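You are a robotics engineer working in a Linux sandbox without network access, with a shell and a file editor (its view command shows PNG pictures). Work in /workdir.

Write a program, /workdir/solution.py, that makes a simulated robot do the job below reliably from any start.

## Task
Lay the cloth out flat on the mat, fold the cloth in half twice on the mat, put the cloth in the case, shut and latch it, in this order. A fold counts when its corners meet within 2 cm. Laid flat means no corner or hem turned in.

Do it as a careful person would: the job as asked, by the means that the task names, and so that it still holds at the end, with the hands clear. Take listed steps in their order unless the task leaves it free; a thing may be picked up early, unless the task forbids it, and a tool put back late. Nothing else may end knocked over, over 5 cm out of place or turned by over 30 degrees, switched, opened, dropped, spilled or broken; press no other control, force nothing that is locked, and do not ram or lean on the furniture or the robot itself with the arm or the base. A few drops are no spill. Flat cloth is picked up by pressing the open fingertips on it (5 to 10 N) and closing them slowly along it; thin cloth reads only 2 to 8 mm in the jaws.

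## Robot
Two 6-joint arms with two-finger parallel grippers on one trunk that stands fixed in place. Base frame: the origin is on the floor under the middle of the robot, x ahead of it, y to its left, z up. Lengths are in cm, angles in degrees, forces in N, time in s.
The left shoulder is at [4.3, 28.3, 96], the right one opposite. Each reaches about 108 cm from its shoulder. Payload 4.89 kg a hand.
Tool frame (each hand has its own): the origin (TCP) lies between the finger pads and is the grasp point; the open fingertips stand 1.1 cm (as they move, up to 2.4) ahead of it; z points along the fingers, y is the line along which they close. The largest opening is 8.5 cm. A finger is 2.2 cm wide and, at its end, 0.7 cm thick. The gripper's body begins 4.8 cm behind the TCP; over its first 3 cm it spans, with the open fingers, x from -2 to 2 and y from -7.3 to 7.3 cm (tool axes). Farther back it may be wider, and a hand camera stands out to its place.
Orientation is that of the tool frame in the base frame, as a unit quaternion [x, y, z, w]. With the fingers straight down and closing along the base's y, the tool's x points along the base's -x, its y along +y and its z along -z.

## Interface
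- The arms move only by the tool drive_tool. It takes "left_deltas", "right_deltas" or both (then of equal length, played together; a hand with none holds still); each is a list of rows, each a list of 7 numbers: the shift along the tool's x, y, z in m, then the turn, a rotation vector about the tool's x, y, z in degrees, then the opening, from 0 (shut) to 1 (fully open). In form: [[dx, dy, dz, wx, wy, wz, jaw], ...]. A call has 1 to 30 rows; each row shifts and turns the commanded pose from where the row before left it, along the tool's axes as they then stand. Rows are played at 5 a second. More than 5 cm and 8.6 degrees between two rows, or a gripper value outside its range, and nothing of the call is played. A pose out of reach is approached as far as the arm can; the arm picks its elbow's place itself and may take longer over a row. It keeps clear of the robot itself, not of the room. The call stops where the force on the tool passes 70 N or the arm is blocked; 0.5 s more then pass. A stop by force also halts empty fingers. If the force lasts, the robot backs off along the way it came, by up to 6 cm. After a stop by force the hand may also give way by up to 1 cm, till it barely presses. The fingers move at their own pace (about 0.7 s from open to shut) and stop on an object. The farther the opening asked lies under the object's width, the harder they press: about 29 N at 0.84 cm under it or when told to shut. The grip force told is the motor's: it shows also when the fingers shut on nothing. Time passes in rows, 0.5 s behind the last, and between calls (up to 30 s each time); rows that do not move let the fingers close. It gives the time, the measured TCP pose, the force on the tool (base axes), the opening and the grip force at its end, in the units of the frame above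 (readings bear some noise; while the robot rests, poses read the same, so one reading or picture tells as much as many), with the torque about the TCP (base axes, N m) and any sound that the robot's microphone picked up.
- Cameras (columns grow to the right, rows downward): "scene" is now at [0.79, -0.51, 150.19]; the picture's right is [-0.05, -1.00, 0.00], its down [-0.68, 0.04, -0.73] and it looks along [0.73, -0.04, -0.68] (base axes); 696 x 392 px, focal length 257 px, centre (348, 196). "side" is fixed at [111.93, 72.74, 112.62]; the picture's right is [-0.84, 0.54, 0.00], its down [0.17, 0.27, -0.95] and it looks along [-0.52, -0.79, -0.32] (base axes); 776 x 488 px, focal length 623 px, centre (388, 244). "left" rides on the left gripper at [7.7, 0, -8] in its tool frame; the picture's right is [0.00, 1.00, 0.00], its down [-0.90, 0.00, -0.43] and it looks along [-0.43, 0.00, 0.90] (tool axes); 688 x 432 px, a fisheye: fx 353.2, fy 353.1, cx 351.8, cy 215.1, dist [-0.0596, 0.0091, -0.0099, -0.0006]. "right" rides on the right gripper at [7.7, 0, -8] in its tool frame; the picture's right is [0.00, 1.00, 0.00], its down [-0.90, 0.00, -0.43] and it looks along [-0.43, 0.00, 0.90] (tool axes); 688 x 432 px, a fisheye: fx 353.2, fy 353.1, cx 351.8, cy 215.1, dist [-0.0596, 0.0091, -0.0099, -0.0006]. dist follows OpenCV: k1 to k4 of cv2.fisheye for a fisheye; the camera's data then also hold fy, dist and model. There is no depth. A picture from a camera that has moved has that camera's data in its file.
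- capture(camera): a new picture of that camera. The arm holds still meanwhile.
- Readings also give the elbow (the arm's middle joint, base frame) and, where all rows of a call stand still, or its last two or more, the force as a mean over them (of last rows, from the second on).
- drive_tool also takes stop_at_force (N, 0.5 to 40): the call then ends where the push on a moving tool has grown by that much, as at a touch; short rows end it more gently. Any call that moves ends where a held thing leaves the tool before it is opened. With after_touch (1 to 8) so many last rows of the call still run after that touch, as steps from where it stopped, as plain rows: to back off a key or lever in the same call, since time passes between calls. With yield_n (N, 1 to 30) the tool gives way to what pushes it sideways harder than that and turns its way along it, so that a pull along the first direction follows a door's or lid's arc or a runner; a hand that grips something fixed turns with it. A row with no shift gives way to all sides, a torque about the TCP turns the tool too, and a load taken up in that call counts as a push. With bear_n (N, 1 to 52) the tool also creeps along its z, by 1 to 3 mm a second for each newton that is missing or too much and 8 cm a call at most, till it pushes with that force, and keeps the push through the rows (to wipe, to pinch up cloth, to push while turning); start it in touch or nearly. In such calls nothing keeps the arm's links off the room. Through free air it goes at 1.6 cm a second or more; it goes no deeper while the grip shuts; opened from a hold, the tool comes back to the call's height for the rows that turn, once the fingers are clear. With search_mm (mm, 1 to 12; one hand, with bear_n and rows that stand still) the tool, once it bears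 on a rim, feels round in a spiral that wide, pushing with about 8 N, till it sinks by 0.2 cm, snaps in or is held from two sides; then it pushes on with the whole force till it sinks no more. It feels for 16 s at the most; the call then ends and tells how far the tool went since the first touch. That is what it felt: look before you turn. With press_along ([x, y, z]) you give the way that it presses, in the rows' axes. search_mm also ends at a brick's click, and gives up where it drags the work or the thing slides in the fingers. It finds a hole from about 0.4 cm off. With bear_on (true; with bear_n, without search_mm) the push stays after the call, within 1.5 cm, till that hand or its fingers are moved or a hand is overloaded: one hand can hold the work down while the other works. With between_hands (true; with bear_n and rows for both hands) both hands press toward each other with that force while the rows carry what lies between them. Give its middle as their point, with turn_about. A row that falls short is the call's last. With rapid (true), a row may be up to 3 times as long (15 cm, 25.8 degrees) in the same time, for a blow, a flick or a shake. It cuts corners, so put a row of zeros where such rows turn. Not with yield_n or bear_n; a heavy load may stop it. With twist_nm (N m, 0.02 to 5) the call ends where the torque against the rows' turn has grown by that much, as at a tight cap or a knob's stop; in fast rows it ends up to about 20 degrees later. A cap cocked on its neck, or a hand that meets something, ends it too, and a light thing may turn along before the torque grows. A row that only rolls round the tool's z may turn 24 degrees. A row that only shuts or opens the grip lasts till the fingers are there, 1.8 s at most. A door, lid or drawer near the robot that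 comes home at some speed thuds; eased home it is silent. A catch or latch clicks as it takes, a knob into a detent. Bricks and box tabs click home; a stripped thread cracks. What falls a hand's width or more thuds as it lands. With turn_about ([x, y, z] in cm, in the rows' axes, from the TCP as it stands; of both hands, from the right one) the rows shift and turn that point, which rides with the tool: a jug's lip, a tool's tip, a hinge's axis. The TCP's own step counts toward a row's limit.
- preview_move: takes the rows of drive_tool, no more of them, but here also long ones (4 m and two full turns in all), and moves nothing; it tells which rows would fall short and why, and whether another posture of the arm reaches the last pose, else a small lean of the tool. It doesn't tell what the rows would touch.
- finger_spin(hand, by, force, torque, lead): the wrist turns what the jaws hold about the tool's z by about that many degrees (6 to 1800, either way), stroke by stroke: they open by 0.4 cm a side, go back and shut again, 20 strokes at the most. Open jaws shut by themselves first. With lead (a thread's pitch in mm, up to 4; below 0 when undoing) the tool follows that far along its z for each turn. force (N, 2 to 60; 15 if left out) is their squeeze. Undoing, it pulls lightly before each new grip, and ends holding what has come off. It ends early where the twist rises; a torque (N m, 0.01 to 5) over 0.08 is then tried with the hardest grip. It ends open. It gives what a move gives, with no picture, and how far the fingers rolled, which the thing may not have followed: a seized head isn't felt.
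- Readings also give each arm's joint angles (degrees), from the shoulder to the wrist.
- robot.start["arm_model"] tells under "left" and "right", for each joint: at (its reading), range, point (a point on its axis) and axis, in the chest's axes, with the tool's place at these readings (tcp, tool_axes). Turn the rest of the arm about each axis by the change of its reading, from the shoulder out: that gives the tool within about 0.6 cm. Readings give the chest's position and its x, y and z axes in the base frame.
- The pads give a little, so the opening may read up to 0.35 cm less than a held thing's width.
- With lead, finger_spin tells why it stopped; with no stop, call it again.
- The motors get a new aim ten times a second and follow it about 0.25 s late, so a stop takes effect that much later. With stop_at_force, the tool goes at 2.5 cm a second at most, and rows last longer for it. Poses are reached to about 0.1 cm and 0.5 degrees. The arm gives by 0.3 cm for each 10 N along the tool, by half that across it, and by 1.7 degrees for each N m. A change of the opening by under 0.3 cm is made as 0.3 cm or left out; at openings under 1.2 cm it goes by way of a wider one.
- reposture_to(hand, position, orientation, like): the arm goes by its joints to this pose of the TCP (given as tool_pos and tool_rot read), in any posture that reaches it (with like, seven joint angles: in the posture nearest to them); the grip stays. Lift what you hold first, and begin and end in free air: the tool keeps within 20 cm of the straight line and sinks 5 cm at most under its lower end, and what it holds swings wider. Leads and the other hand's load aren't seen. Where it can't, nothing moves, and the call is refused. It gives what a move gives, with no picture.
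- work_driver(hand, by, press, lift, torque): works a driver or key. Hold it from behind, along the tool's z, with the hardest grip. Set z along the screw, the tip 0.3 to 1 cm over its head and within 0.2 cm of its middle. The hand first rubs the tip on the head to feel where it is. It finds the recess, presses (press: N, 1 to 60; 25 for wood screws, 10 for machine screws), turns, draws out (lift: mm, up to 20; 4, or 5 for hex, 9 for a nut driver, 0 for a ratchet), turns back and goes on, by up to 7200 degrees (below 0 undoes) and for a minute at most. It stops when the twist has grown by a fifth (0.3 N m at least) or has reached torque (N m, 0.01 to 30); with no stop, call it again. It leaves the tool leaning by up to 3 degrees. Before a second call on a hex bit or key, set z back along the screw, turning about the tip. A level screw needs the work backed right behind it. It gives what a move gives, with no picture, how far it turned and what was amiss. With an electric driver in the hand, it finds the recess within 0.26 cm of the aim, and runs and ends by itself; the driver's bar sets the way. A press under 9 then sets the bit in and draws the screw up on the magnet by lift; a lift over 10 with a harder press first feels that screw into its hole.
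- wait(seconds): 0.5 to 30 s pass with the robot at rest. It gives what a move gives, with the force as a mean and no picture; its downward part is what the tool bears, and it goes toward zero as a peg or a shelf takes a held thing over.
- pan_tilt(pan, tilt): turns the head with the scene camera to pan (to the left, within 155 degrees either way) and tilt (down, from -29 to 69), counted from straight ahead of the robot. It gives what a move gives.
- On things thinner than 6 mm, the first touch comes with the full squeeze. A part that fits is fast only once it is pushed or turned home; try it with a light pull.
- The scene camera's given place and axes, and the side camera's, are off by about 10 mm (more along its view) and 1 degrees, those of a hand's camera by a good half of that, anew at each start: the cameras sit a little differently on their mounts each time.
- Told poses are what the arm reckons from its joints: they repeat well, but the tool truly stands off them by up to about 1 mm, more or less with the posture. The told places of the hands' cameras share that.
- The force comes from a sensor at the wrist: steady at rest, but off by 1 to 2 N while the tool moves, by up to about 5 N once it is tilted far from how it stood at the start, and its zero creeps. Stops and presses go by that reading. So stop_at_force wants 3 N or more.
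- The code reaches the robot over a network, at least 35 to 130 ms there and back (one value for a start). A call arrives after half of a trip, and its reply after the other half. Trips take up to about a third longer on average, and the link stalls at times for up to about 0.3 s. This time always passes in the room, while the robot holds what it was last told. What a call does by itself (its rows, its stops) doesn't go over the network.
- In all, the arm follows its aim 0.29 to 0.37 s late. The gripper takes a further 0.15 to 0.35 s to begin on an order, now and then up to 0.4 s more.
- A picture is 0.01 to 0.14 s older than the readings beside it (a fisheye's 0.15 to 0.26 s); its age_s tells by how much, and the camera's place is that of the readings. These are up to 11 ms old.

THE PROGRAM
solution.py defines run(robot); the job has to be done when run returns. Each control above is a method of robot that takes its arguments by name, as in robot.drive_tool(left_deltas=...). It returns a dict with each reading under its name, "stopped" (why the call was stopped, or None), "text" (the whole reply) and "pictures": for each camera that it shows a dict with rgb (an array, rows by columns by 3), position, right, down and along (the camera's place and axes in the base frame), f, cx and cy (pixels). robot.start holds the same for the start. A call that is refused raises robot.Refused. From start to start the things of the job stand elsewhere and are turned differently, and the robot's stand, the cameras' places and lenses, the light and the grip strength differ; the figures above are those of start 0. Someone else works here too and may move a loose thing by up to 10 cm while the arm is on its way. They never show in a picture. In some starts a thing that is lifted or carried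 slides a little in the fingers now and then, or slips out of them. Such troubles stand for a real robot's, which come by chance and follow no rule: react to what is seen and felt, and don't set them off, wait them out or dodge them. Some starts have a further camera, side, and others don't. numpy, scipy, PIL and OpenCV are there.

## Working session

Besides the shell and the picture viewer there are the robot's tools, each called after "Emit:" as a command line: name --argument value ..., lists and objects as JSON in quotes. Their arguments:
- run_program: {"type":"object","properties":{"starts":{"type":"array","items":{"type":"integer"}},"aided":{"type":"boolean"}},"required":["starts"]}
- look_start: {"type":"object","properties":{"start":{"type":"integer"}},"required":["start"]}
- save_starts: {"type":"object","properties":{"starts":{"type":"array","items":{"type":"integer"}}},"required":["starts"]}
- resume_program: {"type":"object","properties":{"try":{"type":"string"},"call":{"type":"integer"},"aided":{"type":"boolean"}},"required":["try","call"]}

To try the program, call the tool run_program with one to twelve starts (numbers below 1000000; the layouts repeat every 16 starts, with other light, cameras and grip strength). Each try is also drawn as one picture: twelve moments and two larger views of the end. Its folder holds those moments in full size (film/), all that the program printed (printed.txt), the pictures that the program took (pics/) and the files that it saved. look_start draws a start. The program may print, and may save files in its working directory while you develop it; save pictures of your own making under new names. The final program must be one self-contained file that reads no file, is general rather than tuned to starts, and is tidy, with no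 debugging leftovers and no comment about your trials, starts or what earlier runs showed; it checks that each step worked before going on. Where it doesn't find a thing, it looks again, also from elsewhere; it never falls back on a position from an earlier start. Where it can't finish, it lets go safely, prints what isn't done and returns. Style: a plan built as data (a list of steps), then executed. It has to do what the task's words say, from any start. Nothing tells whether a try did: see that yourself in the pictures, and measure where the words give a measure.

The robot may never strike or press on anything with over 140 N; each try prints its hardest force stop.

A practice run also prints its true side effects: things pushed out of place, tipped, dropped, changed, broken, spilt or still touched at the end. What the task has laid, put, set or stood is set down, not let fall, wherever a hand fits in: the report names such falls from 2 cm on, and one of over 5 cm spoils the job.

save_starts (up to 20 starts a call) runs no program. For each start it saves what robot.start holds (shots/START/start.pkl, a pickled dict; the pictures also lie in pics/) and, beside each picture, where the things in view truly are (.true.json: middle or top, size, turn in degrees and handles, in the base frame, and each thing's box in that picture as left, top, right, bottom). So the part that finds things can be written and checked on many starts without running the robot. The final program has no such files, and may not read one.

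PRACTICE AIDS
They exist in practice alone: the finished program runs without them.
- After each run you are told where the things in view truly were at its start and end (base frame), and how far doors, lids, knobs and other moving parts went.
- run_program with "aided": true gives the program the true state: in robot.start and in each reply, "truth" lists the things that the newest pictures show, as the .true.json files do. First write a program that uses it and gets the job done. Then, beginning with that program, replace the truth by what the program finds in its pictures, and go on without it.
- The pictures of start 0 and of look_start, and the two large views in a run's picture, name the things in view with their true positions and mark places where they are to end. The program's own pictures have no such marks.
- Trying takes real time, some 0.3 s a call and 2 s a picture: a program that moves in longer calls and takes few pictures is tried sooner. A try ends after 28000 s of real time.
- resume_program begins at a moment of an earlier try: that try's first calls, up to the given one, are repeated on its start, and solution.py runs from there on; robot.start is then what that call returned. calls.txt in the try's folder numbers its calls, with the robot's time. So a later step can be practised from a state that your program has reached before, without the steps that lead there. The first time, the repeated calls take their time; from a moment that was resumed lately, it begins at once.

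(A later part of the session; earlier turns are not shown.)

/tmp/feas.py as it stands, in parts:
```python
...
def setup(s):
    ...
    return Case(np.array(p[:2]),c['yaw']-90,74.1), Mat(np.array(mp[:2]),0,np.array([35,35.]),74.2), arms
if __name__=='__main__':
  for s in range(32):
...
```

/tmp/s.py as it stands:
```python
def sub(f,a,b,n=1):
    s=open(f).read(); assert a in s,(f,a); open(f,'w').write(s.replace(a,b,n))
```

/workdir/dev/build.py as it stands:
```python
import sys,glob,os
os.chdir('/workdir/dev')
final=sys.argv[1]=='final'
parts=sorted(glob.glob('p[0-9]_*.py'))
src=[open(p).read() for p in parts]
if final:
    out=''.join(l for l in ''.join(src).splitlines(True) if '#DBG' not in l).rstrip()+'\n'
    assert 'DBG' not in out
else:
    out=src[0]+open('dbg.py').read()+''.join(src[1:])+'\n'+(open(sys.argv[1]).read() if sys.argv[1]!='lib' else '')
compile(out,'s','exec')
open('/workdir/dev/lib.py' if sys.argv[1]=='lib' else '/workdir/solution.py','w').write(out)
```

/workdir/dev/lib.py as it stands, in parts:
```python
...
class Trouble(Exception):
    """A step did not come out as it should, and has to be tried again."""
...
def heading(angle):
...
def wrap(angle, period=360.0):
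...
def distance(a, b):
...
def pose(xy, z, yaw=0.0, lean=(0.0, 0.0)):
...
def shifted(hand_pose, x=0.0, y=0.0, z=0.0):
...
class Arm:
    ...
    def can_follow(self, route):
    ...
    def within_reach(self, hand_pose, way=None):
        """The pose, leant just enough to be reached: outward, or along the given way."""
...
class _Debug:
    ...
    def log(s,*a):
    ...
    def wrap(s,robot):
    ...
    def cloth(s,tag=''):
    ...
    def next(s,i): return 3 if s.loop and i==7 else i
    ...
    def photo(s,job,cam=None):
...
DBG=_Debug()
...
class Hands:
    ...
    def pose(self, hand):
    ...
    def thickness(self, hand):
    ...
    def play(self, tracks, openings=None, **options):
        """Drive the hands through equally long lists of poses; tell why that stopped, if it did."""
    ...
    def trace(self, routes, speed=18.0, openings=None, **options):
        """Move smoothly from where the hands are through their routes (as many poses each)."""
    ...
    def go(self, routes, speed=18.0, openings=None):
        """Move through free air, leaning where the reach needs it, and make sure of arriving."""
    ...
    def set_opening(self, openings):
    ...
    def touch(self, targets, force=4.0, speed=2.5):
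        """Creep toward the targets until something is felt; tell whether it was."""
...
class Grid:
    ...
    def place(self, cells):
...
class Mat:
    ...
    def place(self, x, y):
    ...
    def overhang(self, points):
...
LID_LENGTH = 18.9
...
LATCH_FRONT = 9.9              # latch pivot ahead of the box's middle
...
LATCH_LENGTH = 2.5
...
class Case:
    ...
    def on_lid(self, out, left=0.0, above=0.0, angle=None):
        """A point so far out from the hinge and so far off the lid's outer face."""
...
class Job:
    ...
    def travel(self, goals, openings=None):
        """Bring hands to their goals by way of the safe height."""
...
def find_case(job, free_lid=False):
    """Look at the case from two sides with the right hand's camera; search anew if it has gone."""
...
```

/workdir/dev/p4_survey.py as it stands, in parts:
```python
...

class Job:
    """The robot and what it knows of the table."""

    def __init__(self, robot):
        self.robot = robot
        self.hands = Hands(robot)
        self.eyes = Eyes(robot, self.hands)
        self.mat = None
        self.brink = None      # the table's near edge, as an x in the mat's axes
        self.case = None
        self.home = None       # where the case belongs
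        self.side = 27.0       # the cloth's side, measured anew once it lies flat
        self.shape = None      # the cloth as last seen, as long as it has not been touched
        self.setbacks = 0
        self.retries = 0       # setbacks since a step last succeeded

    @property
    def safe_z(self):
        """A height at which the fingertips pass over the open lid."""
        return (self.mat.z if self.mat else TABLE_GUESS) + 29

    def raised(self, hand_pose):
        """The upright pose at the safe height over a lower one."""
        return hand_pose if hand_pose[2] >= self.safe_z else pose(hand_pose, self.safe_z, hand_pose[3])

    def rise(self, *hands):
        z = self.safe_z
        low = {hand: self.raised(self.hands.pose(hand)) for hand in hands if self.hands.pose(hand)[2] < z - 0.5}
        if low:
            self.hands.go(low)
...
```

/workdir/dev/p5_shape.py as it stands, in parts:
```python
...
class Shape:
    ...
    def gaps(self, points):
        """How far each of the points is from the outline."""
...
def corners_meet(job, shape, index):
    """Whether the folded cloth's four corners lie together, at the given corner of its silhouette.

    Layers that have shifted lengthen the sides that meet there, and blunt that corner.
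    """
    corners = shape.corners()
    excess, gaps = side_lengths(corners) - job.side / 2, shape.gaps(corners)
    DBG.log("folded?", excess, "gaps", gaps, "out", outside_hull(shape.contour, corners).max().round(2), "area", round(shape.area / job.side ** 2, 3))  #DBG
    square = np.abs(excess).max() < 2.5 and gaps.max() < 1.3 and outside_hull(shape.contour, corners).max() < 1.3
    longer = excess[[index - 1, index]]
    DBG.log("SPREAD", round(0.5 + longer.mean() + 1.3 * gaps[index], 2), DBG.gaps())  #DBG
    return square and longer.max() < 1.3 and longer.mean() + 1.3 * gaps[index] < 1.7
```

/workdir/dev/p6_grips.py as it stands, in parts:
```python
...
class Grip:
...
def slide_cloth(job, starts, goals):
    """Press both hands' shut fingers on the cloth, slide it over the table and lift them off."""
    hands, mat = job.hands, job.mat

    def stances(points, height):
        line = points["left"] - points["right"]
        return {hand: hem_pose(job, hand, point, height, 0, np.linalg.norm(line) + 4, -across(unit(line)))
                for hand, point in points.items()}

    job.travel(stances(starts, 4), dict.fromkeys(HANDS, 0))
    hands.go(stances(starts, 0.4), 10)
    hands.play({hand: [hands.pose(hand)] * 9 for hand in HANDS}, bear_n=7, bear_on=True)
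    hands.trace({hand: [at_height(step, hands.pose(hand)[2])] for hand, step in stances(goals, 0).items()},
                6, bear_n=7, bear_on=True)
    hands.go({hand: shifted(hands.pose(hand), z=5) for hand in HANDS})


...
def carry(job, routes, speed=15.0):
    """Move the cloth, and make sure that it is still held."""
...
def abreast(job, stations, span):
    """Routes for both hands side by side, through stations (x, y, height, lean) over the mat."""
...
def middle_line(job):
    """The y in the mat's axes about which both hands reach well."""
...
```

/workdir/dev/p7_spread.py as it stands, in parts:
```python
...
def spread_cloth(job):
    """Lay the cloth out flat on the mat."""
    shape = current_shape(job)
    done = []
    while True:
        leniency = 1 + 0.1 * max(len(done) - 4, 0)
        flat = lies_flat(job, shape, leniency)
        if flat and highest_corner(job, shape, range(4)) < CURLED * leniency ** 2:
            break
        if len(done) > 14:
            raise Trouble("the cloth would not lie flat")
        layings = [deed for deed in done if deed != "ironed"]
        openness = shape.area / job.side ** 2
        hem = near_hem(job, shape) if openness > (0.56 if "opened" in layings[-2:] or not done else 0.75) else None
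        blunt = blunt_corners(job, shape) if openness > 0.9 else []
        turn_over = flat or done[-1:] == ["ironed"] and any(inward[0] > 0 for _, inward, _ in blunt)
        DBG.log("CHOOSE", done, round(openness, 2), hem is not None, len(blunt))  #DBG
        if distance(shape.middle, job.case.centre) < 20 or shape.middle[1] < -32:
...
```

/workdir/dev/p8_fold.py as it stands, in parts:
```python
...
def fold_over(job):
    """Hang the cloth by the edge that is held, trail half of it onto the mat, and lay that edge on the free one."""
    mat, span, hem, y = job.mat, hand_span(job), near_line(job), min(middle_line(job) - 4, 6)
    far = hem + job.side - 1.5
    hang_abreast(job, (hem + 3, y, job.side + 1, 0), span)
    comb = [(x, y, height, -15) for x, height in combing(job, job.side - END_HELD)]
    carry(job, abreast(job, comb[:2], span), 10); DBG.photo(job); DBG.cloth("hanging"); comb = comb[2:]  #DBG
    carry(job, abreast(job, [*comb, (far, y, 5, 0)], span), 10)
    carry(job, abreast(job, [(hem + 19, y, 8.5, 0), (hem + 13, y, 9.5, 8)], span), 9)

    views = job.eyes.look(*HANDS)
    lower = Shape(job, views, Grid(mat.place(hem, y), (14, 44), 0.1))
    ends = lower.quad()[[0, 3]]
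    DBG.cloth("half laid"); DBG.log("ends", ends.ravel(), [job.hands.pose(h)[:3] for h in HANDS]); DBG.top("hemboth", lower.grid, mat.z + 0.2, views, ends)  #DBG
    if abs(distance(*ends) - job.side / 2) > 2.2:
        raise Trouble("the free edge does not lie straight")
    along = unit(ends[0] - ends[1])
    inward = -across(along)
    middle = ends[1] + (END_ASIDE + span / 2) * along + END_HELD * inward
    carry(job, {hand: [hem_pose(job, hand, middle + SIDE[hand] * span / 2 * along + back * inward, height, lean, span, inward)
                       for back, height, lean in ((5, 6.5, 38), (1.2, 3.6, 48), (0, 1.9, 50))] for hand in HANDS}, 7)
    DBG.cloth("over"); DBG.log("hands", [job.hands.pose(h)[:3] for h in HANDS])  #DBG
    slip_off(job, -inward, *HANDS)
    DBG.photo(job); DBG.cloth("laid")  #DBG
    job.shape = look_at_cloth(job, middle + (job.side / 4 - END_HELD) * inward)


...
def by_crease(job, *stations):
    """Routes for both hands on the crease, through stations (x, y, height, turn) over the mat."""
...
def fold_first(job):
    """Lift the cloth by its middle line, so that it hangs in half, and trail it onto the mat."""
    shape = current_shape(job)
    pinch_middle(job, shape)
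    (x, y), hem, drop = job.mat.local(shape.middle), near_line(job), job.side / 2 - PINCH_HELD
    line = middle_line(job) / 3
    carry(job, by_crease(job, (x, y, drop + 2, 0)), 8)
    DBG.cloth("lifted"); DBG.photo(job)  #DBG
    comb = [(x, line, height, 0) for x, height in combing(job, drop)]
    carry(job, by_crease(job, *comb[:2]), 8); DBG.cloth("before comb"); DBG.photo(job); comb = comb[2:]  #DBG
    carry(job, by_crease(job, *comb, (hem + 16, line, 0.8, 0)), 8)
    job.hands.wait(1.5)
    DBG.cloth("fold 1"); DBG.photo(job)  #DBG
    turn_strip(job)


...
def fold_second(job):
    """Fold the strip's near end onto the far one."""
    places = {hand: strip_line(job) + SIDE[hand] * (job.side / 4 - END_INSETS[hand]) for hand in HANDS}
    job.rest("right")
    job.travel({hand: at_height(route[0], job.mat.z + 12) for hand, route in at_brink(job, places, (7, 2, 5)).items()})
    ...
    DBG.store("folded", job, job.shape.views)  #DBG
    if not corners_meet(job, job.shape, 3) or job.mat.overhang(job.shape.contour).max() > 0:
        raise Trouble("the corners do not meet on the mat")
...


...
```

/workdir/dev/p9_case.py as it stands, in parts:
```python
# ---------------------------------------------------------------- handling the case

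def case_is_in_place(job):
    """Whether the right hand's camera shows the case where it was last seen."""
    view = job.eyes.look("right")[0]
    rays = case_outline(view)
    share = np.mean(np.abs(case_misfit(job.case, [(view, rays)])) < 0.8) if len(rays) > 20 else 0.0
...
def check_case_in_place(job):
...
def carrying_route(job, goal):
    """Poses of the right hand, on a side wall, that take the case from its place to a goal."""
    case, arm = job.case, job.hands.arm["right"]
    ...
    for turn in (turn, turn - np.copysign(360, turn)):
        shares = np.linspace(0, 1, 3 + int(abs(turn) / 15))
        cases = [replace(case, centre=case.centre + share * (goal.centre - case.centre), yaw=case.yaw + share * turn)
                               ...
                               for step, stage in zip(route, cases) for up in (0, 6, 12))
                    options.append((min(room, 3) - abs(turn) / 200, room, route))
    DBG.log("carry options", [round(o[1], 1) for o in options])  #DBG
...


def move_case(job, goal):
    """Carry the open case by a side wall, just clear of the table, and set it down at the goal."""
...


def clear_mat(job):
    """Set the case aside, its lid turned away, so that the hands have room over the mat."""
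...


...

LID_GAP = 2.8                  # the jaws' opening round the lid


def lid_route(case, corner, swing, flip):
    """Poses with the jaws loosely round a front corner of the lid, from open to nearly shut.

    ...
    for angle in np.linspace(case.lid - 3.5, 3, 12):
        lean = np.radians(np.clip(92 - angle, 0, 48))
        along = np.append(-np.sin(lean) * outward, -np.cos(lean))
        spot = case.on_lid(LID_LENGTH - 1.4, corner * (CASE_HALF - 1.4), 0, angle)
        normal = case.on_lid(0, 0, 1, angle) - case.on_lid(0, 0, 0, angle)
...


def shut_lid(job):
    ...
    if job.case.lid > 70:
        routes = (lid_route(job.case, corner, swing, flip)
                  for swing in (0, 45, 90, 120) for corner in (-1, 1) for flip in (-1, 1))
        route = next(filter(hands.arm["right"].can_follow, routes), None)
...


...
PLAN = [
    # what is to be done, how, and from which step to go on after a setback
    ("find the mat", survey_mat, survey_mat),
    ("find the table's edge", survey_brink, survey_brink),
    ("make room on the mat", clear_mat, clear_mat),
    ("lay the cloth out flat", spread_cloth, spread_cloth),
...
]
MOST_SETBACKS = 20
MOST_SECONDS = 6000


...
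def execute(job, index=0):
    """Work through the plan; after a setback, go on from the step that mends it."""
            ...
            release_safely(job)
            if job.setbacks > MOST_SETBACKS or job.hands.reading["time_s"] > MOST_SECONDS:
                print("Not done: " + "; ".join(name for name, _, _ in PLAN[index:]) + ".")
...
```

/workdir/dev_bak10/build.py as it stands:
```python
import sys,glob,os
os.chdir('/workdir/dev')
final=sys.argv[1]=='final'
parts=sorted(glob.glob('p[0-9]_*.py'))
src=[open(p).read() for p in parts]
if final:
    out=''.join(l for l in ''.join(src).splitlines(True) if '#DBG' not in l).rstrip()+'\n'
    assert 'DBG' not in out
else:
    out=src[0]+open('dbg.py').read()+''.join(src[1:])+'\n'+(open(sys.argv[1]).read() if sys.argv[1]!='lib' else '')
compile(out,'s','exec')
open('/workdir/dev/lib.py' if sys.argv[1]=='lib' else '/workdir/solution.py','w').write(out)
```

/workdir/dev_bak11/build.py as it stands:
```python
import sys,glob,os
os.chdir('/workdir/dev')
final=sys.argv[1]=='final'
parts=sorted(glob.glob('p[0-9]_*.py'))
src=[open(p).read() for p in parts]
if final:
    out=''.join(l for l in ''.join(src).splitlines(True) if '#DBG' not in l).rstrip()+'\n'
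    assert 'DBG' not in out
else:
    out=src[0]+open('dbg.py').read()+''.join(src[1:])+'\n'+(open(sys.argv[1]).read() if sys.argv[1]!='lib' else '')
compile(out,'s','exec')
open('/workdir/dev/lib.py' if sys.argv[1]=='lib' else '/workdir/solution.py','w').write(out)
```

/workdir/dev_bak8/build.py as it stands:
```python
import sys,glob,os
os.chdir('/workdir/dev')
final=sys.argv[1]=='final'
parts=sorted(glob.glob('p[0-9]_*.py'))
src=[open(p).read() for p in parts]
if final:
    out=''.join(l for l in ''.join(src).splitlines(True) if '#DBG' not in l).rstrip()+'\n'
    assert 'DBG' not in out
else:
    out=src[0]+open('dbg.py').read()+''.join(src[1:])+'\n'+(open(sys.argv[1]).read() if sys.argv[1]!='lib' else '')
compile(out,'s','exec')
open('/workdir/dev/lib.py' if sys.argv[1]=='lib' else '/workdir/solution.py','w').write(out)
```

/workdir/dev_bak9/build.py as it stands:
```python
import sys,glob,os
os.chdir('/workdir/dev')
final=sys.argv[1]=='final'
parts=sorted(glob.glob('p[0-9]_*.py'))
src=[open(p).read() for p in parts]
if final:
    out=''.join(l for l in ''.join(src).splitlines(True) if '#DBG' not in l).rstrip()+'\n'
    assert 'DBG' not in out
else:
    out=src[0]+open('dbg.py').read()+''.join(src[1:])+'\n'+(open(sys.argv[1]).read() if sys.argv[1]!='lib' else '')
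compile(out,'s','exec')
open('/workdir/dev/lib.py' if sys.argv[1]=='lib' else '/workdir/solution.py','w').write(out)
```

```bash
cd /workdir/dev; cat > /tmp/ed.py <<'E'
exec(open('/tmp/s.py').read())
# --- carrying the case in short, checked stretches
sub('p9_case.py','''    """Poses of the right hand, on a side wall, that take the case from its place to a goal."""''',
'''    """The case's stages from its place to a goal, each with the right hand's pose on a side wall."""''')
sub('p9_case.py','3 + int(abs(turn) / 15))','4 + int(abs(turn) / 25))')
sub('p9_case.py','options.append((min(room, 3) - abs(turn) / 200, room, route))','options.append((min(room, 3) - abs(turn) / 200, room, list(zip(cases, route))))')
s=open('p9_case.py').read()
a=s.index('def move_case'); b=s.index('def clear_mat')
s=s[:a]+'''def carry_case(job, route):
    """Take the open case by its wall and carry it just clear of the table, for as long as it sits well in the jaws."""
    hands, first = job.hands, route[0][1]
    job.travel({"right": shifted(first, z=9)}, {"right": 5.0})
    check_case_in_place(job)
    hands.go({"right": shifted(first, z=4)}, openings={"right": 3.0})
    if hands.touch({"right": first}, 5.0):
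        raise Trouble("the fingers met the case's rim")
    job.home = job.home or job.case
    hands.set_opening({"right": 0})
    hands.go({"right": shifted(first, z=CASE_LIFT)}, 4)
    for stage, step in route[1:]:
        if not 0.15 < hands.thickness("right") < 0.5 or hands.touch({"right": shifted(step, z=CASE_LIFT)}, 6.0):
            DBG.log("CARRY STOP", hands.thickness("right"), hands.reading["stopped"])  #DBG
            break
        job.case = stage
    hands.touch({"right": pose(hands.pose("right"), first[2], hands.pose("right")[3])}, 8.0)
    hands.set_opening({"right": 3.0})
    hands.go({"right": shifted(hands.pose("right"), z=8)}, 8)


def move_case(job, goal):
    """Bring the case to a goal, with as many new grips as that takes."""
    for _ in range(6):
        if distance(job.case.centre, goal.centre) < 2.5 and abs(wrap(job.case.yaw - goal.yaw)) < 12:
            return
        halfway = replace(goal, yaw=job.case.yaw + wrap(goal.yaw - job.case.yaw) / 2)
        route = carrying_route(job, goal) or carrying_route(job, halfway)
        if route is None:
            raise Trouble("the hand cannot take the case")
        carry_case(job, route)
        find_case(job)
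    raise Trouble("the case did not get to its place")


'''+s[b:]
open('p9_case.py','w').write(s)
sub('p9_case.py','''# ---------------------------------------------------------------- handling the case
''','''# ---------------------------------------------------------------- handling the case

CASE_LIFT = 1.4                # how far the case is carried above the table
LID_GAP = 2.8                  # the jaws' opening round the lid

''')
sub('p9_case.py','''LID_GAP = 2.8                  # the jaws' opening round the lid


def lid_route(case, corner, swing, flip):''','''def lid_route(case, corner, swing, flip, first_lean):''')
sub('p9_case.py','np.clip(92 - angle, 0, 48)','np.clip(92 - angle, first_lean, 48)')
sub('p9_case.py','''        spot = case.on_lid(LID_LENGTH - 1.4, corner''','''        depth = 1.4 + 0.045 * max(first_lean - max(92 - angle, 0), 0)
        spot = case.on_lid(LID_LENGTH - depth, corner''')
sub('p9_case.py','''(lid_route(job.case, corner, swing, flip)
                  for swing''','''(lid_route(job.case, corner, swing, flip, first_lean) for first_lean in (0, 12, 22, 32)
                  for swing''')
# --- fold checks
sub('p5_shape.py','''    return square and longer.max() < 1.3 and longer.mean() + 1.3 * gaps[index] < 1.7''','''    return square and longer.max() < 1.3 and gaps[index] < 0.95''')
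sub('p8_fold.py','job.mat.overhang(job.shape.contour).max() > 0:','job.mat.overhang(job.shape.contour).max() > 0.6:')
sub('p8_fold.py','min(middle_line(job) - 4, 6)','np.clip(middle_line(job) - 4, -6.5, 6)')
sub('p8_fold.py','''    carry(job, abreast(job, comb[:2], span), 10); DBG.photo(job); DBG.cloth("hanging"); comb = comb[2:]  #DBG
    carry(job, abreast(job, [*comb, (far''','''    carry(job, abreast(job, comb[:2], span), 10)
    DBG.photo(job); DBG.cloth("hanging")  #DBG
    carry(job, abreast(job, [*comb[2:], (far''')
sub('p8_fold.py','''    carry(job, by_crease(job, *comb[:2]), 8); DBG.cloth("before comb"); DBG.photo(job); comb = comb[2:]  #DBG
    carry(job, by_crease(job, *comb, (hem''','''    carry(job, by_crease(job, *comb[:2]), 8)
    DBG.cloth("before comb"); DBG.photo(job)  #DBG
    carry(job, by_crease(job, *comb[2:], (hem''')
# --- gentler landing for a slide
sub('p6_grips.py','''    hands.go(stances(starts, 0.4), 10)
    hands.play({hand: [hands.pose(hand)] * 9 for''','''    hands.trace({hand: [step] for hand, step in stances(starts, 1.1).items()}, 10)
    hands.play({hand: [hands.pose(hand)] * 12 for''')
E
python3 /tmp/ed.py; grep -n "#DBG" p*.py | grep -v "^\S*\s*DBG\.\|^\S*\s*if .*DBG" | cut -c1-160; sed -n 1,22p p9_case.py
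```

```text
p9_case.py:225:            index = DBG.next(index)  #DBG
p9_case.py:242:    robot = DBG.wrap(robot)  #DBG
# ---------------------------------------------------------------- handling the case

CASE_LIFT = 1.4                # how far the case is carried above the table
LID_GAP = 2.8                  # the jaws' opening round the lid


def case_is_in_place(job):
    """Whether the right hand's camera shows the case where it was last seen."""
    view = job.eyes.look("right")[0]
    rays = case_outline(view)
    share = np.mean(np.abs(case_misfit(job.case, [(view, rays)])) < 0.8) if len(rays) > 20 else 0.0
    DBG.log("in place?", round(share, 2), len(rays))  #DBG
    if share < 0.6: DBG.save("moved", view.picture["rgb"][:, :, ::-1])  #DBG
    return share >= 0.5


def check_case_in_place(job):
    if not case_is_in_place(job):
        raise Trouble("the case has been moved")


def carrying_route(job, goal):
```

```bash
cd /workdir/dev; python3 build.py lib; cat > /tmp/feas2.py <<'E'
exec(open('/tmp/feas.py').read().split("if __name__")[0])
for s in range(16):
    case0,mat,arms=setup(s); arm=arms['right']
    job=SimpleNamespace(hands=SimpleNamespace(arm=arms),mat=mat)
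    out=[]
    for d in [(0,0)]+[10*heading(a) for a in range(0,360,60)]:
        case=replace(case0,centre=case0.centre+d)
        lid=next(((fl0,sw,co,fl) for fl0 in(0,12,22,32) for sw in (0,45,90,120) for co in (-1,1) for fl in (-1,1) if arm.can_follow(lid_route(case,co,sw,fl,fl0))),None)
        yaw=wrap(case.yaw,180)
        start=arm.within_reach(pose(case.place(LATCH_FRONT+LATCH_LENGTH+2.4),case.z+.9,yaw),heading(yaw))
        park=replace(case,centre=mat.place(-5,-45),yaw=90)
        def can(a,b):
            job.case=a
            if carrying_route(job,b): return 'ok'
            h=replace(b,yaw=a.yaw+wrap(b.yaw-a.yaw)/2)
            if carrying_route(job,h):
                job.case=h
                return 'half' if carrying_route(job,b) else 'HALFNO'
            return 'NO'
        out.append('%s lean%.0f %s/%s'%(lid and lid[:2],np.linalg.norm(start[4:]),can(case,park),can(park,case)))
    print(s,' | '.join(out))
E
python3 /tmp/feas2.py
```

```text
0 (0, 0) lean0 ok/ok | (0, 0) lean1 ok/ok | (0, 0) lean0 ok/ok | (0, 0) lean0 ok/ok | (0, 0) lean0 ok/ok | (0, 0) lean0 ok/ok | (0, 0) lean0 ok/ok
1 (0, 0) lean0 ok/ok | (0, 0) lean0 ok/ok | (0, 0) lean0 ok/ok | (0, 0) lean0 ok/ok | (0, 0) lean0 ok/ok | (0, 0) lean0 ok/ok | (0, 0) lean0 ok/ok
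2 (0, 90) lean7 ok/ok | (0, 90) lean38 ok/ok | (0, 90) lean24 ok/ok | (0, 45) lean0 ok/ok | (0, 45) lean0 ok/ok | (0, 90) lean0 ok/ok | (0, 90) lean19 ok/ok
3 (0, 90) lean9 ok/ok | (0, 90) lean40 ok/ok | (0, 90) lean28 ok/ok | (0, 90) lean4 ok/ok | (0, 45) lean0 ok/ok | (0, 45) lean0 ok/ok | (0, 90) lean19 ok/ok
4 (0, 45) lean7 ok/ok | (0, 90) lean55 ok/ok | (0, 90) lean39 ok/ok | (0, 45) lean4 ok/ok | (0, 45) lean0 ok/ok | (0, 45) lean0 ok/ok | (0, 45) lean16 ok/ok
5 (0, 0) lean0 ok/ok | (0, 0) lean0 ok/ok | (0, 0) lean0 ok/ok | (0, 0) lean0 ok/ok | (0, 0) lean0 ok/ok | (0, 0) lean0 ok/ok | (0, 0) lean0 ok/ok
6 (0, 0) lean0 ok/ok | (0, 0) lean0 ok/ok | (0, 0) lean0 ok/ok | (0, 0) lean0 ok/ok | (0, 0) lean0 ok/ok | (0, 0) lean0 ok/ok | (0, 0) lean0 ok/ok
7 (0, 0) lean0 ok/ok | (0, 0) lean0 ok/ok | (0, 0) lean0 ok/ok | (0, 0) lean0 ok/ok | (0, 0) lean0 ok/ok | (0, 0) lean0 ok/ok | (0, 0) lean0 ok/ok
8 (0, 90) lean0 ok/ok | (0, 120) lean23 ok/ok | (0, 90) lean12 ok/ok | (0, 90) lean0 ok/ok | (0, 90) lean0 ok/ok | (0, 90) lean0 ok/ok | (0, 120) lean11 ok/ok
9 (0, 45) lean0 ok/ok | (0, 45) lean46 ok/ok | (0, 45) lean23 ok/ok | (0, 45) lean0 ok/ok | (0, 0) lean0 ok/ok | (0, 0) lean0 ok/ok | (0, 45) lean6 ok/ok
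10 (12, 0) lean0 ok/ok | (32, 0) lean0 ok/ok | (22, 0) lean0 ok/ok | (12, 0) lean0 ok/ok | (0, 0) lean0 ok/ok | (0, 0) lean0 ok/ok | (12, 0) lean0 ok/ok
11 (0, 0) lean0 ok/ok | (22, 0) lean0 ok/ok | (12, 0) lean0 ok/ok | (0, 0) lean0 ok/ok | (0, 0) lean0 ok/ok | (0, 0) lean0 ok/ok | (12, 0) lean0 ok/ok
12 (0, 0) lean0 ok/ok | (0, 0) lean0 ok/ok | (0, 0) lean0 ok/ok | (0, 0) lean0 ok/ok | (0, 0) lean0 ok/ok | (0, 0) lean0 ok/ok | (0, 0) lean0 ok/ok
13 (0, 90) lean3 ok/ok | (0, 90) lean34 ok/ok | (0, 90) lean21 ok/ok | (0, 45) lean0 ok/ok | (0, 45) lean0 ok/ok | (0, 45) lean0 ok/ok | (0, 90) lean15 ok/ok
14 (12, 0) lean0 ok/ok | (32, 0) lean0 ok/ok | (22, 0) lean0 ok/ok | (0, 0) lean0 ok/ok | (0, 0) lean0 ok/ok | (0, 0) lean0 ok/ok | (22, 0) lean0 ok/ok
15 (0, 45) lean0 ok/ok | (0, 90) lean21 ok/ok | (0, 90) lean13 ok/ok | (0, 45) lean0 ok/ok | (0, 45) lean0 ok/ok | (0, 45) lean0 ok/ok | (0, 45) lean3 ok/ok
```

```bash
cd /workdir/dev; cat > /tmp/ed.py <<'E'
exec(open('/tmp/s.py').read())
sub('p9_case.py','''MOST_SETBACKS = 20
MOST_SECONDS = 6000
''','''MOST_SETBACKS = 20
MOST_RETRIES = 9               # setbacks in a row
''')
sub('p9_case.py','''job.setbacks > MOST_SETBACKS or job.hands.reading["time_s"] > MOST_SECONDS:''','''job.setbacks > MOST_SETBACKS or job.retries > MOST_RETRIES or (job.is_late and mending is spread_cloth):''')
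sub('p4_survey.py','''class Job:
''','''MOST_SECONDS = 3000            # after so long the cloth is not laid out anew


class Job:
''')
sub('p4_survey.py','''    @property
    def safe_z''','''    @property
    def is_late(self):
        return self.hands.reading["time_s"] > MOST_SECONDS

    @property
    def safe_z''')
sub('p7_spread.py','if len(done) > 14:','if len(done) > 14 or job.is_late:')
E
python3 /tmp/ed.py; cat > e61.py <<'E'


def run(robot):
    DBG.limit=330
    PLAN[:]=[s for s in PLAN if s[1] not in (survey_brink,spread_cloth,fold_first,fold_second,stow_cloth)]
    try: execute(Job(DBG.wrap(robot)))
    except TimeUp: print('time up')
E
python3 build.py e61.py; python3 lint.py 2>&1 | tail
```

```text
unused local x in by_crease
unused local y in by_crease
unused local height in by_crease
unused local line in by_crease
unused local ahead in take_stack
unused local wall in carrying_route
unused local front in carrying_route
unused local flip in carrying_route
unused globals {'pick'}
long lines 
```

Emit:
run_program --starts '[10,14,26,30,11,1,2,6,12,135,7,4]' --aided true

```text
start 10: the program ran to its end; ended at 298 s after 148 calls; force stops 0; side effects: none; picture: runs/106_start10/film.png
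truly, at the start (base frame, cm): cloth middle [83.7, 31.1, 75.6], its own corners [[92.5, 33.9, 74.1], [86.7, 26.6, 74.1], [75.5, 31.5, 74.1], [88.8, 34.6, 78.2]], 25% lying open; mat top [86.0, -5.0, 74.2], turned -90.0 degrees; case top [84.8, -29.1, 74.5], turned -41.0 degrees; case latch middle [77.4, -37.7, 78.4], turned to 75.0 degrees (shut 0.0, open 75.0); case middle [84.5, -29.5, 77.0], turned -41.0 degrees; case lid middle [93.4, -19.3, 88.9], turned to 112.0 degrees (shut 0.0, open 112.0)
truly, at the end (base frame, cm): cloth middle [83.7, 31.1, 75.6], its own corners [[92.5, 33.9, 74.1], [86.7, 26.6, 74.1], [75.5, 31.5, 74.1], [88.8, 34.6, 78.2]], 25% lying open; mat top [86.0, -5.0, 74.2], turned -90.0 degrees; case top [84.9, -29.2, 74.5], turned -41.0 degrees; case latch middle [78.5, -36.7, 79.4], turned to -0.0 degrees (shut 0.0, open 75.0)
truly, parts that move: case latch turns from 0 (shut) to 75 (open) degrees: 75 at the start, -0 to 75 on the way, -0 at the end; case lid turns from 0 (shut) to 112 (open) degrees: 112 at the start, -0 to 112 on the way, -0 at the end
Setback in 'shut the lid': the fingers met the lid's edge.
The cloth is folded and in the case, which is shut and latched.

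start 14: the program ran to its end; ended at 333 s after 179 calls; force stops 0; side effects: none; picture: runs/106_start14/film.png
truly, at the start (base frame, cm): cloth middle [72.5, 32.8, 75.9], its own corners [[80.3, 36.0, 74.1], [75.8, 27.7, 74.1], [62.0, 31.1, 74.1], [76.9, 37.2, 74.2]], 25% lying open; mat top [81.0, 0.0, 74.2], turned -90.0 degrees; case top [82.7, -41.7, 74.4], turned -64.0 degrees; case latch middle [72.5, -46.6, 78.4], turned to 75.0 degrees (shut 0.0, open 75.0); case lid middle [94.6, -36.0, 88.7], turned to 112.0 degrees (shut 0.0, open 112.0); case middle [82.3, -41.9, 76.9], turned -64.0 degrees
truly, at the end (base frame, cm): cloth middle [72.5, 32.8, 75.9], its own corners [[80.3, 36.0, 74.1], [75.8, 27.7, 74.1], [62.0, 31.1, 74.1], [76.9, 37.2, 74.2]], 25% lying open; mat top [81.0, 0.0, 74.2], turned -90.0 degrees; case top [82.5, -41.9, 74.4], turned -64.0 degrees; case lid middle [94.4, -36.1, 88.7], turned to 112.0 degrees (shut 0.0, open 112.0); case latch middle [72.4, -46.9, 78.4], turned to 75.0 degrees (shut 0.0, open 75.0)
truly, parts that move: case latch turns from 0 (shut) to 75 (open) degrees: 75 at the start, 75 to 75 on the way, 75 at the end; case lid turns from 0 (shut) to 112 (open) degrees: 112 at the start, 111.6 to 112 on the way, 112 at the end
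Setback in 'shut the lid': the fingers met the lid's edge.
Setback in 'shut the lid': the fingers met the lid's edge.
Setback in 'shut the lid': the fingers met the lid's edge.
Setback in 'shut the lid': the fingers met the lid's edge.
time up

start 26: the program ran to its end; ended at 331 s after 173 calls; force stops 0; side effects: none; picture: runs/106_start26/film.png
truly, at the start (base frame, cm): cloth middle [83.7, 31.1, 75.6], its own corners [[92.5, 33.9, 74.1], [86.7, 26.6, 74.1], [75.5, 31.5, 74.1], [88.8, 34.6, 78.2]], 25% lying open; mat top [86.0, -5.0, 74.2], turned -90.0 degrees; case top [84.8, -29.1, 74.5], turned -41.0 degrees; case latch middle [77.4, -37.7, 78.4], turned to 75.0 degrees (shut 0.0, open 75.0); case middle [84.5, -29.5, 77.0], turned -41.0 degrees; case lid middle [93.4, -19.3, 88.9], turned to 112.0 degrees (shut 0.0, open 112.0)
truly, at the end (base frame, cm): cloth middle [83.7, 31.1, 75.6], its own corners [[92.5, 33.9, 74.1], [86.7, 26.6, 74.1], [75.5, 31.5, 74.1], [88.8, 34.6, 78.2]], 25% lying open; mat top [86.0, -5.0, 74.2], turned -90.0 degrees; case top [84.8, -29.0, 74.5], turned -41.0 degrees; case latch middle [78.5, -36.5, 79.4], turned to -0.0 degrees (shut 0.0, open 75.0); case lid middle [84.8, -29.1, 80.1], turned to -0.0 degrees (shut 0.0, open 112.0); case middle [84.5, -29.4, 77.0], turned -41.0 degrees
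truly, parts that move: case latch turns from 0 (shut) to 75 (open) degrees: 75 at the start, -0 to 75 on the way, -0 at the end; case lid turns from 0 (shut) to 112 (open) degrees: 112 at the start, -0 to 112 on the way, -0 at the end
Setback in 'shut the lid': the fingers met the lid's edge.
Setback in 'shut the lid': the fingers met the lid's edge.
time up

start 30: the program ran to its end; ended at 332 s after 170 calls; force stops 0; side effects: none; picture: runs/106_start30/film.png
truly, at the start (base frame, cm): cloth middle [72.5, 32.8, 75.9], its own corners [[80.3, 36.0, 74.1], [75.8, 27.7, 74.1], [62.0, 31.1, 74.1], [76.9, 37.2, 74.2]], 25% lying open; mat top [81.0, 0.0, 74.2], turned -90.0 degrees; case top [82.7, -41.7, 74.4], turned -64.0 degrees; case latch middle [72.5, -46.6, 78.4], turned to 75.0 degrees (shut 0.0, open 75.0); case middle [82.3, -41.9, 76.9], turned -64.0 degrees; case lid middle [94.6, -36.0, 88.7], turned to 112.0 degrees (shut 0.0, open 112.0)
truly, at the end (base frame, cm): cloth middle [72.5, 32.8, 75.9], its own corners [[80.3, 36.0, 74.1], [75.8, 27.7, 74.1], [62.0, 31.1, 74.1], [76.9, 37.2, 74.2]], 25% lying open; mat top [81.0, 0.0, 74.2], turned -90.0 degrees; case top [82.7, -41.9, 74.4], turned -64.0 degrees; case lid middle [94.6, -36.0, 88.7], turned to 112.0 degrees (shut 0.0, open 112.0); case middle [82.3, -42.1, 76.9], turned -64.0 degrees; case latch middle [72.6, -46.9, 78.4], turned to 75.0 degrees (shut 0.0, open 75.0)
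truly, parts that move: case latch turns from 0 (shut) to 75 (open) degrees: 75 at the start, 75 to 75 on the way, 75 at the end; case lid turns from 0 (shut) to 112 (open) degrees: 112 at the start, 112 to 112 on the way, 112 at the end
Setback in 'shut the lid': the fingers met the lid's edge.
Setback in 'shut the lid': the fingers met the lid's edge.
Setback in 'shut the lid': the fingers met the lid's edge.
Setback in 'shut the lid': the fingers met the lid's edge.
Setback in 'shut the lid': the fingers met the lid's edge.
Setback in 'shut the lid': the fingers met the lid's edge.
time up

start 11: the program ran to its end; ended at 248 s after 130 calls; force stops 0; side effects: none; picture: runs/106_start11/film.png
truly, at the start (base frame, cm): cloth middle [75.0, 27.9, 76.1], its own corners [[82.7, 29.2, 74.1], [76.8, 21.7, 74.1], [63.8, 25.1, 74.1], [79.9, 31.3, 76.6]], 25% lying open; mat top [81.0, -10.0, 74.2], turned -90.0 degrees; case top [81.8, -32.0, 74.5], turned -122.0 degrees; case latch middle [72.2, -26.1, 78.6], turned to 75.0 degrees (shut 0.0, open 75.0); case middle [81.4, -31.8, 77.0], turned -122.0 degrees; case lid middle [93.0, -39.1, 88.7], turned to 112.0 degrees (shut 0.0, open 112.0)
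truly, at the end (base frame, cm): cloth middle [75.0, 27.9, 76.1], its own corners [[82.7, 29.2, 74.1], [76.8, 21.7, 74.1], [63.8, 25.1, 74.1], [79.9, 31.3, 76.6]], 25% lying open; mat top [81.0, -10.0, 74.2], turned -90.0 degrees; case top [81.9, -31.9, 74.5], turned -123.0 degrees; case latch middle [73.7, -26.7, 79.6], turned to 0.1 degrees (shut 0.0, open 75.0)
truly, parts that move: case latch turns from 0 (shut) to 75 (open) degrees: 75 at the start, 0.1 to 75 on the way, 0.1 at the end; case lid turns from 0 (shut) to 112 (open) degrees: 112 at the start, -0 to 112 on the way, -0 at the end
The cloth is folded and in the case, which is shut and latched.

start 1: the program ran to its end; ended at 278 s after 140 calls; force stops 0; side effects: none; picture: runs/106_start1/film.png
truly, at the start (base frame, cm): cloth middle [73.9, 31.2, 75.7], its own corners [[82.5, 33.7, 74.1], [77.1, 25.7, 74.1], [64.4, 30.8, 74.1], [77.0, 33.0, 77.4]], 25% lying open; mat top [81.0, 0.0, 74.2], turned -90.0 degrees; case top [75.8, -33.0, 74.4], turned 7.0 degrees; case lid middle [74.2, -19.9, 88.7], turned to 112.0 degrees (shut 0.0, open 112.0); case middle [75.9, -33.4, 76.9], turned 7.0 degrees; case latch middle [77.2, -44.2, 78.4], turned to 75.0 degrees (shut 0.0, open 75.0)
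truly, at the end (base frame, cm): cloth middle [73.9, 31.2, 75.7], its own corners [[82.5, 33.7, 74.1], [77.1, 25.7, 74.1], [64.4, 30.8, 74.1], [77.0, 33.0, 77.4]], 25% lying open; mat top [81.0, 0.0, 74.2], turned -90.0 degrees; case top [75.8, -33.1, 74.4], turned 7.0 degrees; case latch middle [77.1, -42.8, 79.4], turned to 0.1 degrees (shut 0.0, open 75.0); case lid middle [75.9, -33.2, 80.0], turned to -0.0 degrees (shut 0.0, open 112.0)
truly, parts that move: case lid turns from 0 (shut) to 112 (open) degrees: 112 at the start, -0 to 112 on the way, -0 at the end; case latch turns from 0 (shut) to 75 (open) degrees: 75 at the start, 0.1 to 75 on the way, 0.1 at the end
The cloth is folded and in the case, which is shut and latched.

start 2: the program ran to its end; ended at 325 s after 162 calls; force stops 0; side effects: none; picture: runs/106_start2/film.png
truly, at the start (base frame, cm): cloth middle [73.5, 21.9, 75.6], its own corners [[80.3, 26.1, 74.1], [75.7, 18.3, 74.1], [64.1, 17.6, 74.1], [77.9, 20.1, 75.5]], 25% lying open; mat top [81.0, -10.0, 74.2], turned -90.0 degrees; case top [84.8, -30.7, 74.6], turned 68.0 degrees; case lid middle [72.5, -26.1, 88.9], turned to 112.0 degrees (shut 0.0, open 112.0); case middle [85.2, -30.9, 77.1], turned 68.0 degrees
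truly, at the end (base frame, cm): cloth middle [73.5, 21.9, 75.6], its own corners [[80.3, 26.1, 74.1], [75.7, 18.3, 74.1], [64.1, 17.6, 74.1], [77.9, 20.1, 75.5]], 25% lying open; mat top [81.0, -10.0, 74.2], turned -90.0 degrees
truly, parts that move: case lid turns from 0 (shut) to 112 (open) degrees: 112 at the start, -0 to 112 on the way, -0 at the end; case latch turns from 0 (shut) to 75 (open) degrees: 75 at the start, -0 to 75 on the way, -0 at the end
The cloth is folded and in the case, which is shut and latched.

start 6: the program ran to its end; ended at 259 s after 138 calls; force stops 0; side effects: none; picture: runs/106_start6/film.png
truly, at the start (base frame, cm): cloth middle [70.9, 32.8, 75.3], its own corners [[79.5, 38.9, 74.1], [77.7, 30.1, 74.1], [61.1, 26.6, 74.1], [67.7, 40.5, 74.1]], 36% lying open; mat top [81.0, 0.0, 74.2], turned -90.0 degrees; case top [71.0, -45.6, 74.4], turned -7.0 degrees; case lid middle [72.7, -32.5, 88.7], turned to 112.0 degrees (shut 0.0, open 112.0); case middle [70.9, -46.0, 76.9], turned -7.0 degrees
truly, at the end (base frame, cm): cloth middle [70.9, 32.8, 75.3], its own corners [[79.5, 38.9, 74.1], [77.7, 30.1, 74.1], [61.1, 26.6, 74.1], [67.7, 40.5, 74.1]], 36% lying open; mat top [81.0, 0.0, 74.2], turned -90.0 degrees; case lid middle [71.2, -45.8, 80.0], turned to -0.0 degrees (shut 0.0, open 112.0); case latch middle [70.1, -55.5, 79.4], turned to 0.1 degrees (shut 0.0, open 75.0); case middle [71.1, -46.2, 76.9], turned -6.0 degrees
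truly, parts that move: case lid turns from 0 (shut) to 112 (open) degrees: 112 at the start, -0 to 112 on the way, -0 at the end; case latch turns from 0 (shut) to 75 (open) degrees: 75 at the start, 0.1 to 75 on the way, 0.1 at the end
The cloth is folded and in the case, which is shut and latched.

start 12: the program ran to its end; ended at 266 s after 140 calls; force stops 0; side effects: none; picture: runs/106_start12/film.png
truly, at the start (base frame, cm): cloth middle [78.6, 44.6, 75.5], its own corners [[86.8, 51.6, 74.1], [85.9, 42.9, 74.1], [70.4, 36.5, 74.1], [73.7, 42.1, 76.8]], 34% lying open; mat top [81.0, 10.0, 74.2], turned -90.0 degrees; case top [74.2, -32.3, 74.4], turned 1.0 degrees; case lid middle [74.1, -19.1, 88.7], turned to 112.0 degrees (shut 0.0, open 112.0); case middle [74.2, -32.7, 76.9], turned 1.0 degrees; case latch middle [74.3, -43.6, 78.4], turned to 75.0 degrees (shut 0.0, open 75.0)
truly, at the end (base frame, cm): cloth middle [78.6, 44.6, 75.5], its own corners [[86.8, 51.6, 74.1], [85.9, 42.9, 74.1], [70.4, 36.5, 74.1], [73.7, 42.1, 76.8]], 34% lying open; mat top [81.0, 10.0, 74.2], turned -90.0 degrees; case top [74.4, -32.3, 74.4], turned 2.0 degrees; case latch middle [74.7, -42.1, 79.4], turned to 0.1 degrees (shut 0.0, open 75.0); case lid middle [74.4, -32.4, 80.0], turned to -0.0 degrees (shut 0.0, open 112.0)
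truly, parts that move: case lid turns from 0 (shut) to 112 (open) degrees: 112 at the start, -0 to 112 on the way, -0 at the end; case latch turns from 0 (shut) to 75 (open) degrees: 75 at the start, 0.1 to 75 on the way, 0.1 at the end
The cloth is folded and in the case, which is shut and latched.

start 135: the program ran to its end; ended at 306 s after 156 calls; force stops 0; side effects: none; picture: runs/106_start135/film.png
truly, at the start (base frame, cm): cloth middle [82.1, 11.6, 75.6], its own corners [[91.9, 13.5, 74.1], [85.8, 6.4, 74.1], [71.3, 10.8, 74.1], [83.2, 19.0, 76.7]], 27% lying open; mat top [81.0, -20.0, 74.2], turned -90.0 degrees; case top [74.4, -42.7, 74.5], turned -4.0 degrees; case lid middle [75.3, -29.7, 89.0], turned to 112.0 degrees (shut 0.0, open 112.0); case middle [74.4, -43.2, 77.0], turned -4.0 degrees; case latch middle [73.7, -54.0, 78.4], turned to 75.0 degrees (shut 0.0, open 75.0)
truly, at the end (base frame, cm): cloth middle [82.1, 11.6, 75.6], its own corners [[91.9, 13.5, 74.1], [85.8, 6.4, 74.1], [71.3, 10.8, 74.1], [83.2, 19.0, 76.7]], 27% lying open; mat top [81.0, -20.0, 74.2], turned -90.0 degrees; case lid middle [74.7, -43.1, 80.1], turned to -0.0 degrees (shut 0.0, open 112.0); case latch middle [74.1, -52.8, 79.4], turned to -0.0 degrees (shut 0.0, open 75.0); case middle [74.6, -43.5, 77.0], turned -3.0 degrees
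truly, parts that move: case lid turns from 0 (shut) to 112 (open) degrees: 112 at the start, -0 to 112 on the way, -0 at the end; case latch turns from 0 (shut) to 75 (open) degrees: 75 at the start, -0 to 75 on the way, -0 at the end
The cloth is folded and in the case, which is shut and latched.

start 7: the program ran to its end; ended at 299 s after 156 calls; force stops 0; side effects: none; picture: runs/106_start7/film.png
truly, at the start (base frame, cm): cloth middle [82.1, 11.6, 75.6], its own corners [[91.9, 13.5, 74.1], [85.8, 6.4, 74.1], [71.3, 10.8, 74.1], [83.2, 19.0, 76.7]], 27% lying open; mat top [81.0, -20.0, 74.2], turned -90.0 degrees; case top [74.4, -42.7, 74.5], turned -4.0 degrees; case lid middle [75.3, -29.7, 89.0], turned to 112.0 degrees (shut 0.0, open 112.0); case middle [74.4, -43.2, 77.0], turned -4.0 degrees; case latch middle [73.7, -54.0, 78.4], turned to 75.0 degrees (shut 0.0, open 75.0)
truly, at the end (base frame, cm): cloth middle [82.1, 11.6, 75.6], its own corners [[91.9, 13.5, 74.1], [85.8, 6.4, 74.1], [71.3, 10.8, 74.1], [83.2, 19.0, 76.7]], 27% lying open; mat top [81.0, -20.0, 74.2], turned -90.0 degrees; case top [74.6, -43.1, 74.5], turned -3.0 degrees; case lid middle [74.6, -43.2, 80.1], turned to -0.0 degrees (shut 0.0, open 112.0); case latch middle [74.1, -52.9, 79.4], turned to -0.0 degrees (shut 0.0, open 75.0); case middle [74.6, -43.6, 77.0], turned -3.0 degrees
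truly, parts that move: case lid turns from 0 (shut) to 112 (open) degrees: 112 at the start, -0 to 112 on the way, -0 at the end; case latch turns from 0 (shut) to 75 (open) degrees: 75 at the start, -0 to 75 on the way, -0 at the end
The cloth is folded and in the case, which is shut and latched.

start 4: the program ran to its end; ended at 288 s after 143 calls; force stops 0; side effects: none; picture: runs/106_start4/film.png
truly, at the start (base frame, cm): cloth middle [83.0, 31.4, 76.2], its own corners [[91.4, 34.3, 74.1], [85.6, 25.7, 74.1], [73.8, 33.6, 74.1], [87.7, 32.7, 74.2]], 25% lying open; mat top [81.0, 0.0, 74.2], turned -90.0 degrees; case top [87.0, -20.8, 74.6], turned 162.0 degrees; case lid middle [82.9, -33.5, 88.6], turned to 112.0 degrees (shut 0.0, open 112.0)
truly, at the end (base frame, cm): cloth middle [83.0, 31.4, 76.2], its own corners [[91.4, 34.3, 74.1], [85.6, 25.7, 74.1], [73.8, 33.6, 74.1], [87.7, 32.7, 74.2]], 25% lying open; mat top [81.0, 0.0, 74.2], turned -90.0 degrees; case top [87.2, -20.5, 74.6], turned 161.0 degrees
truly, parts that move: case lid turns from 0 (shut) to 112 (open) degrees: 112 at the start, -0 to 112 on the way, -0 at the end; case latch turns from 0 (shut) to 75 (open) degrees: 75 at the start, 0.1 to 75 on the way, 0.1 at the end
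The cloth is folded and in the case, which is shut and latched.
```

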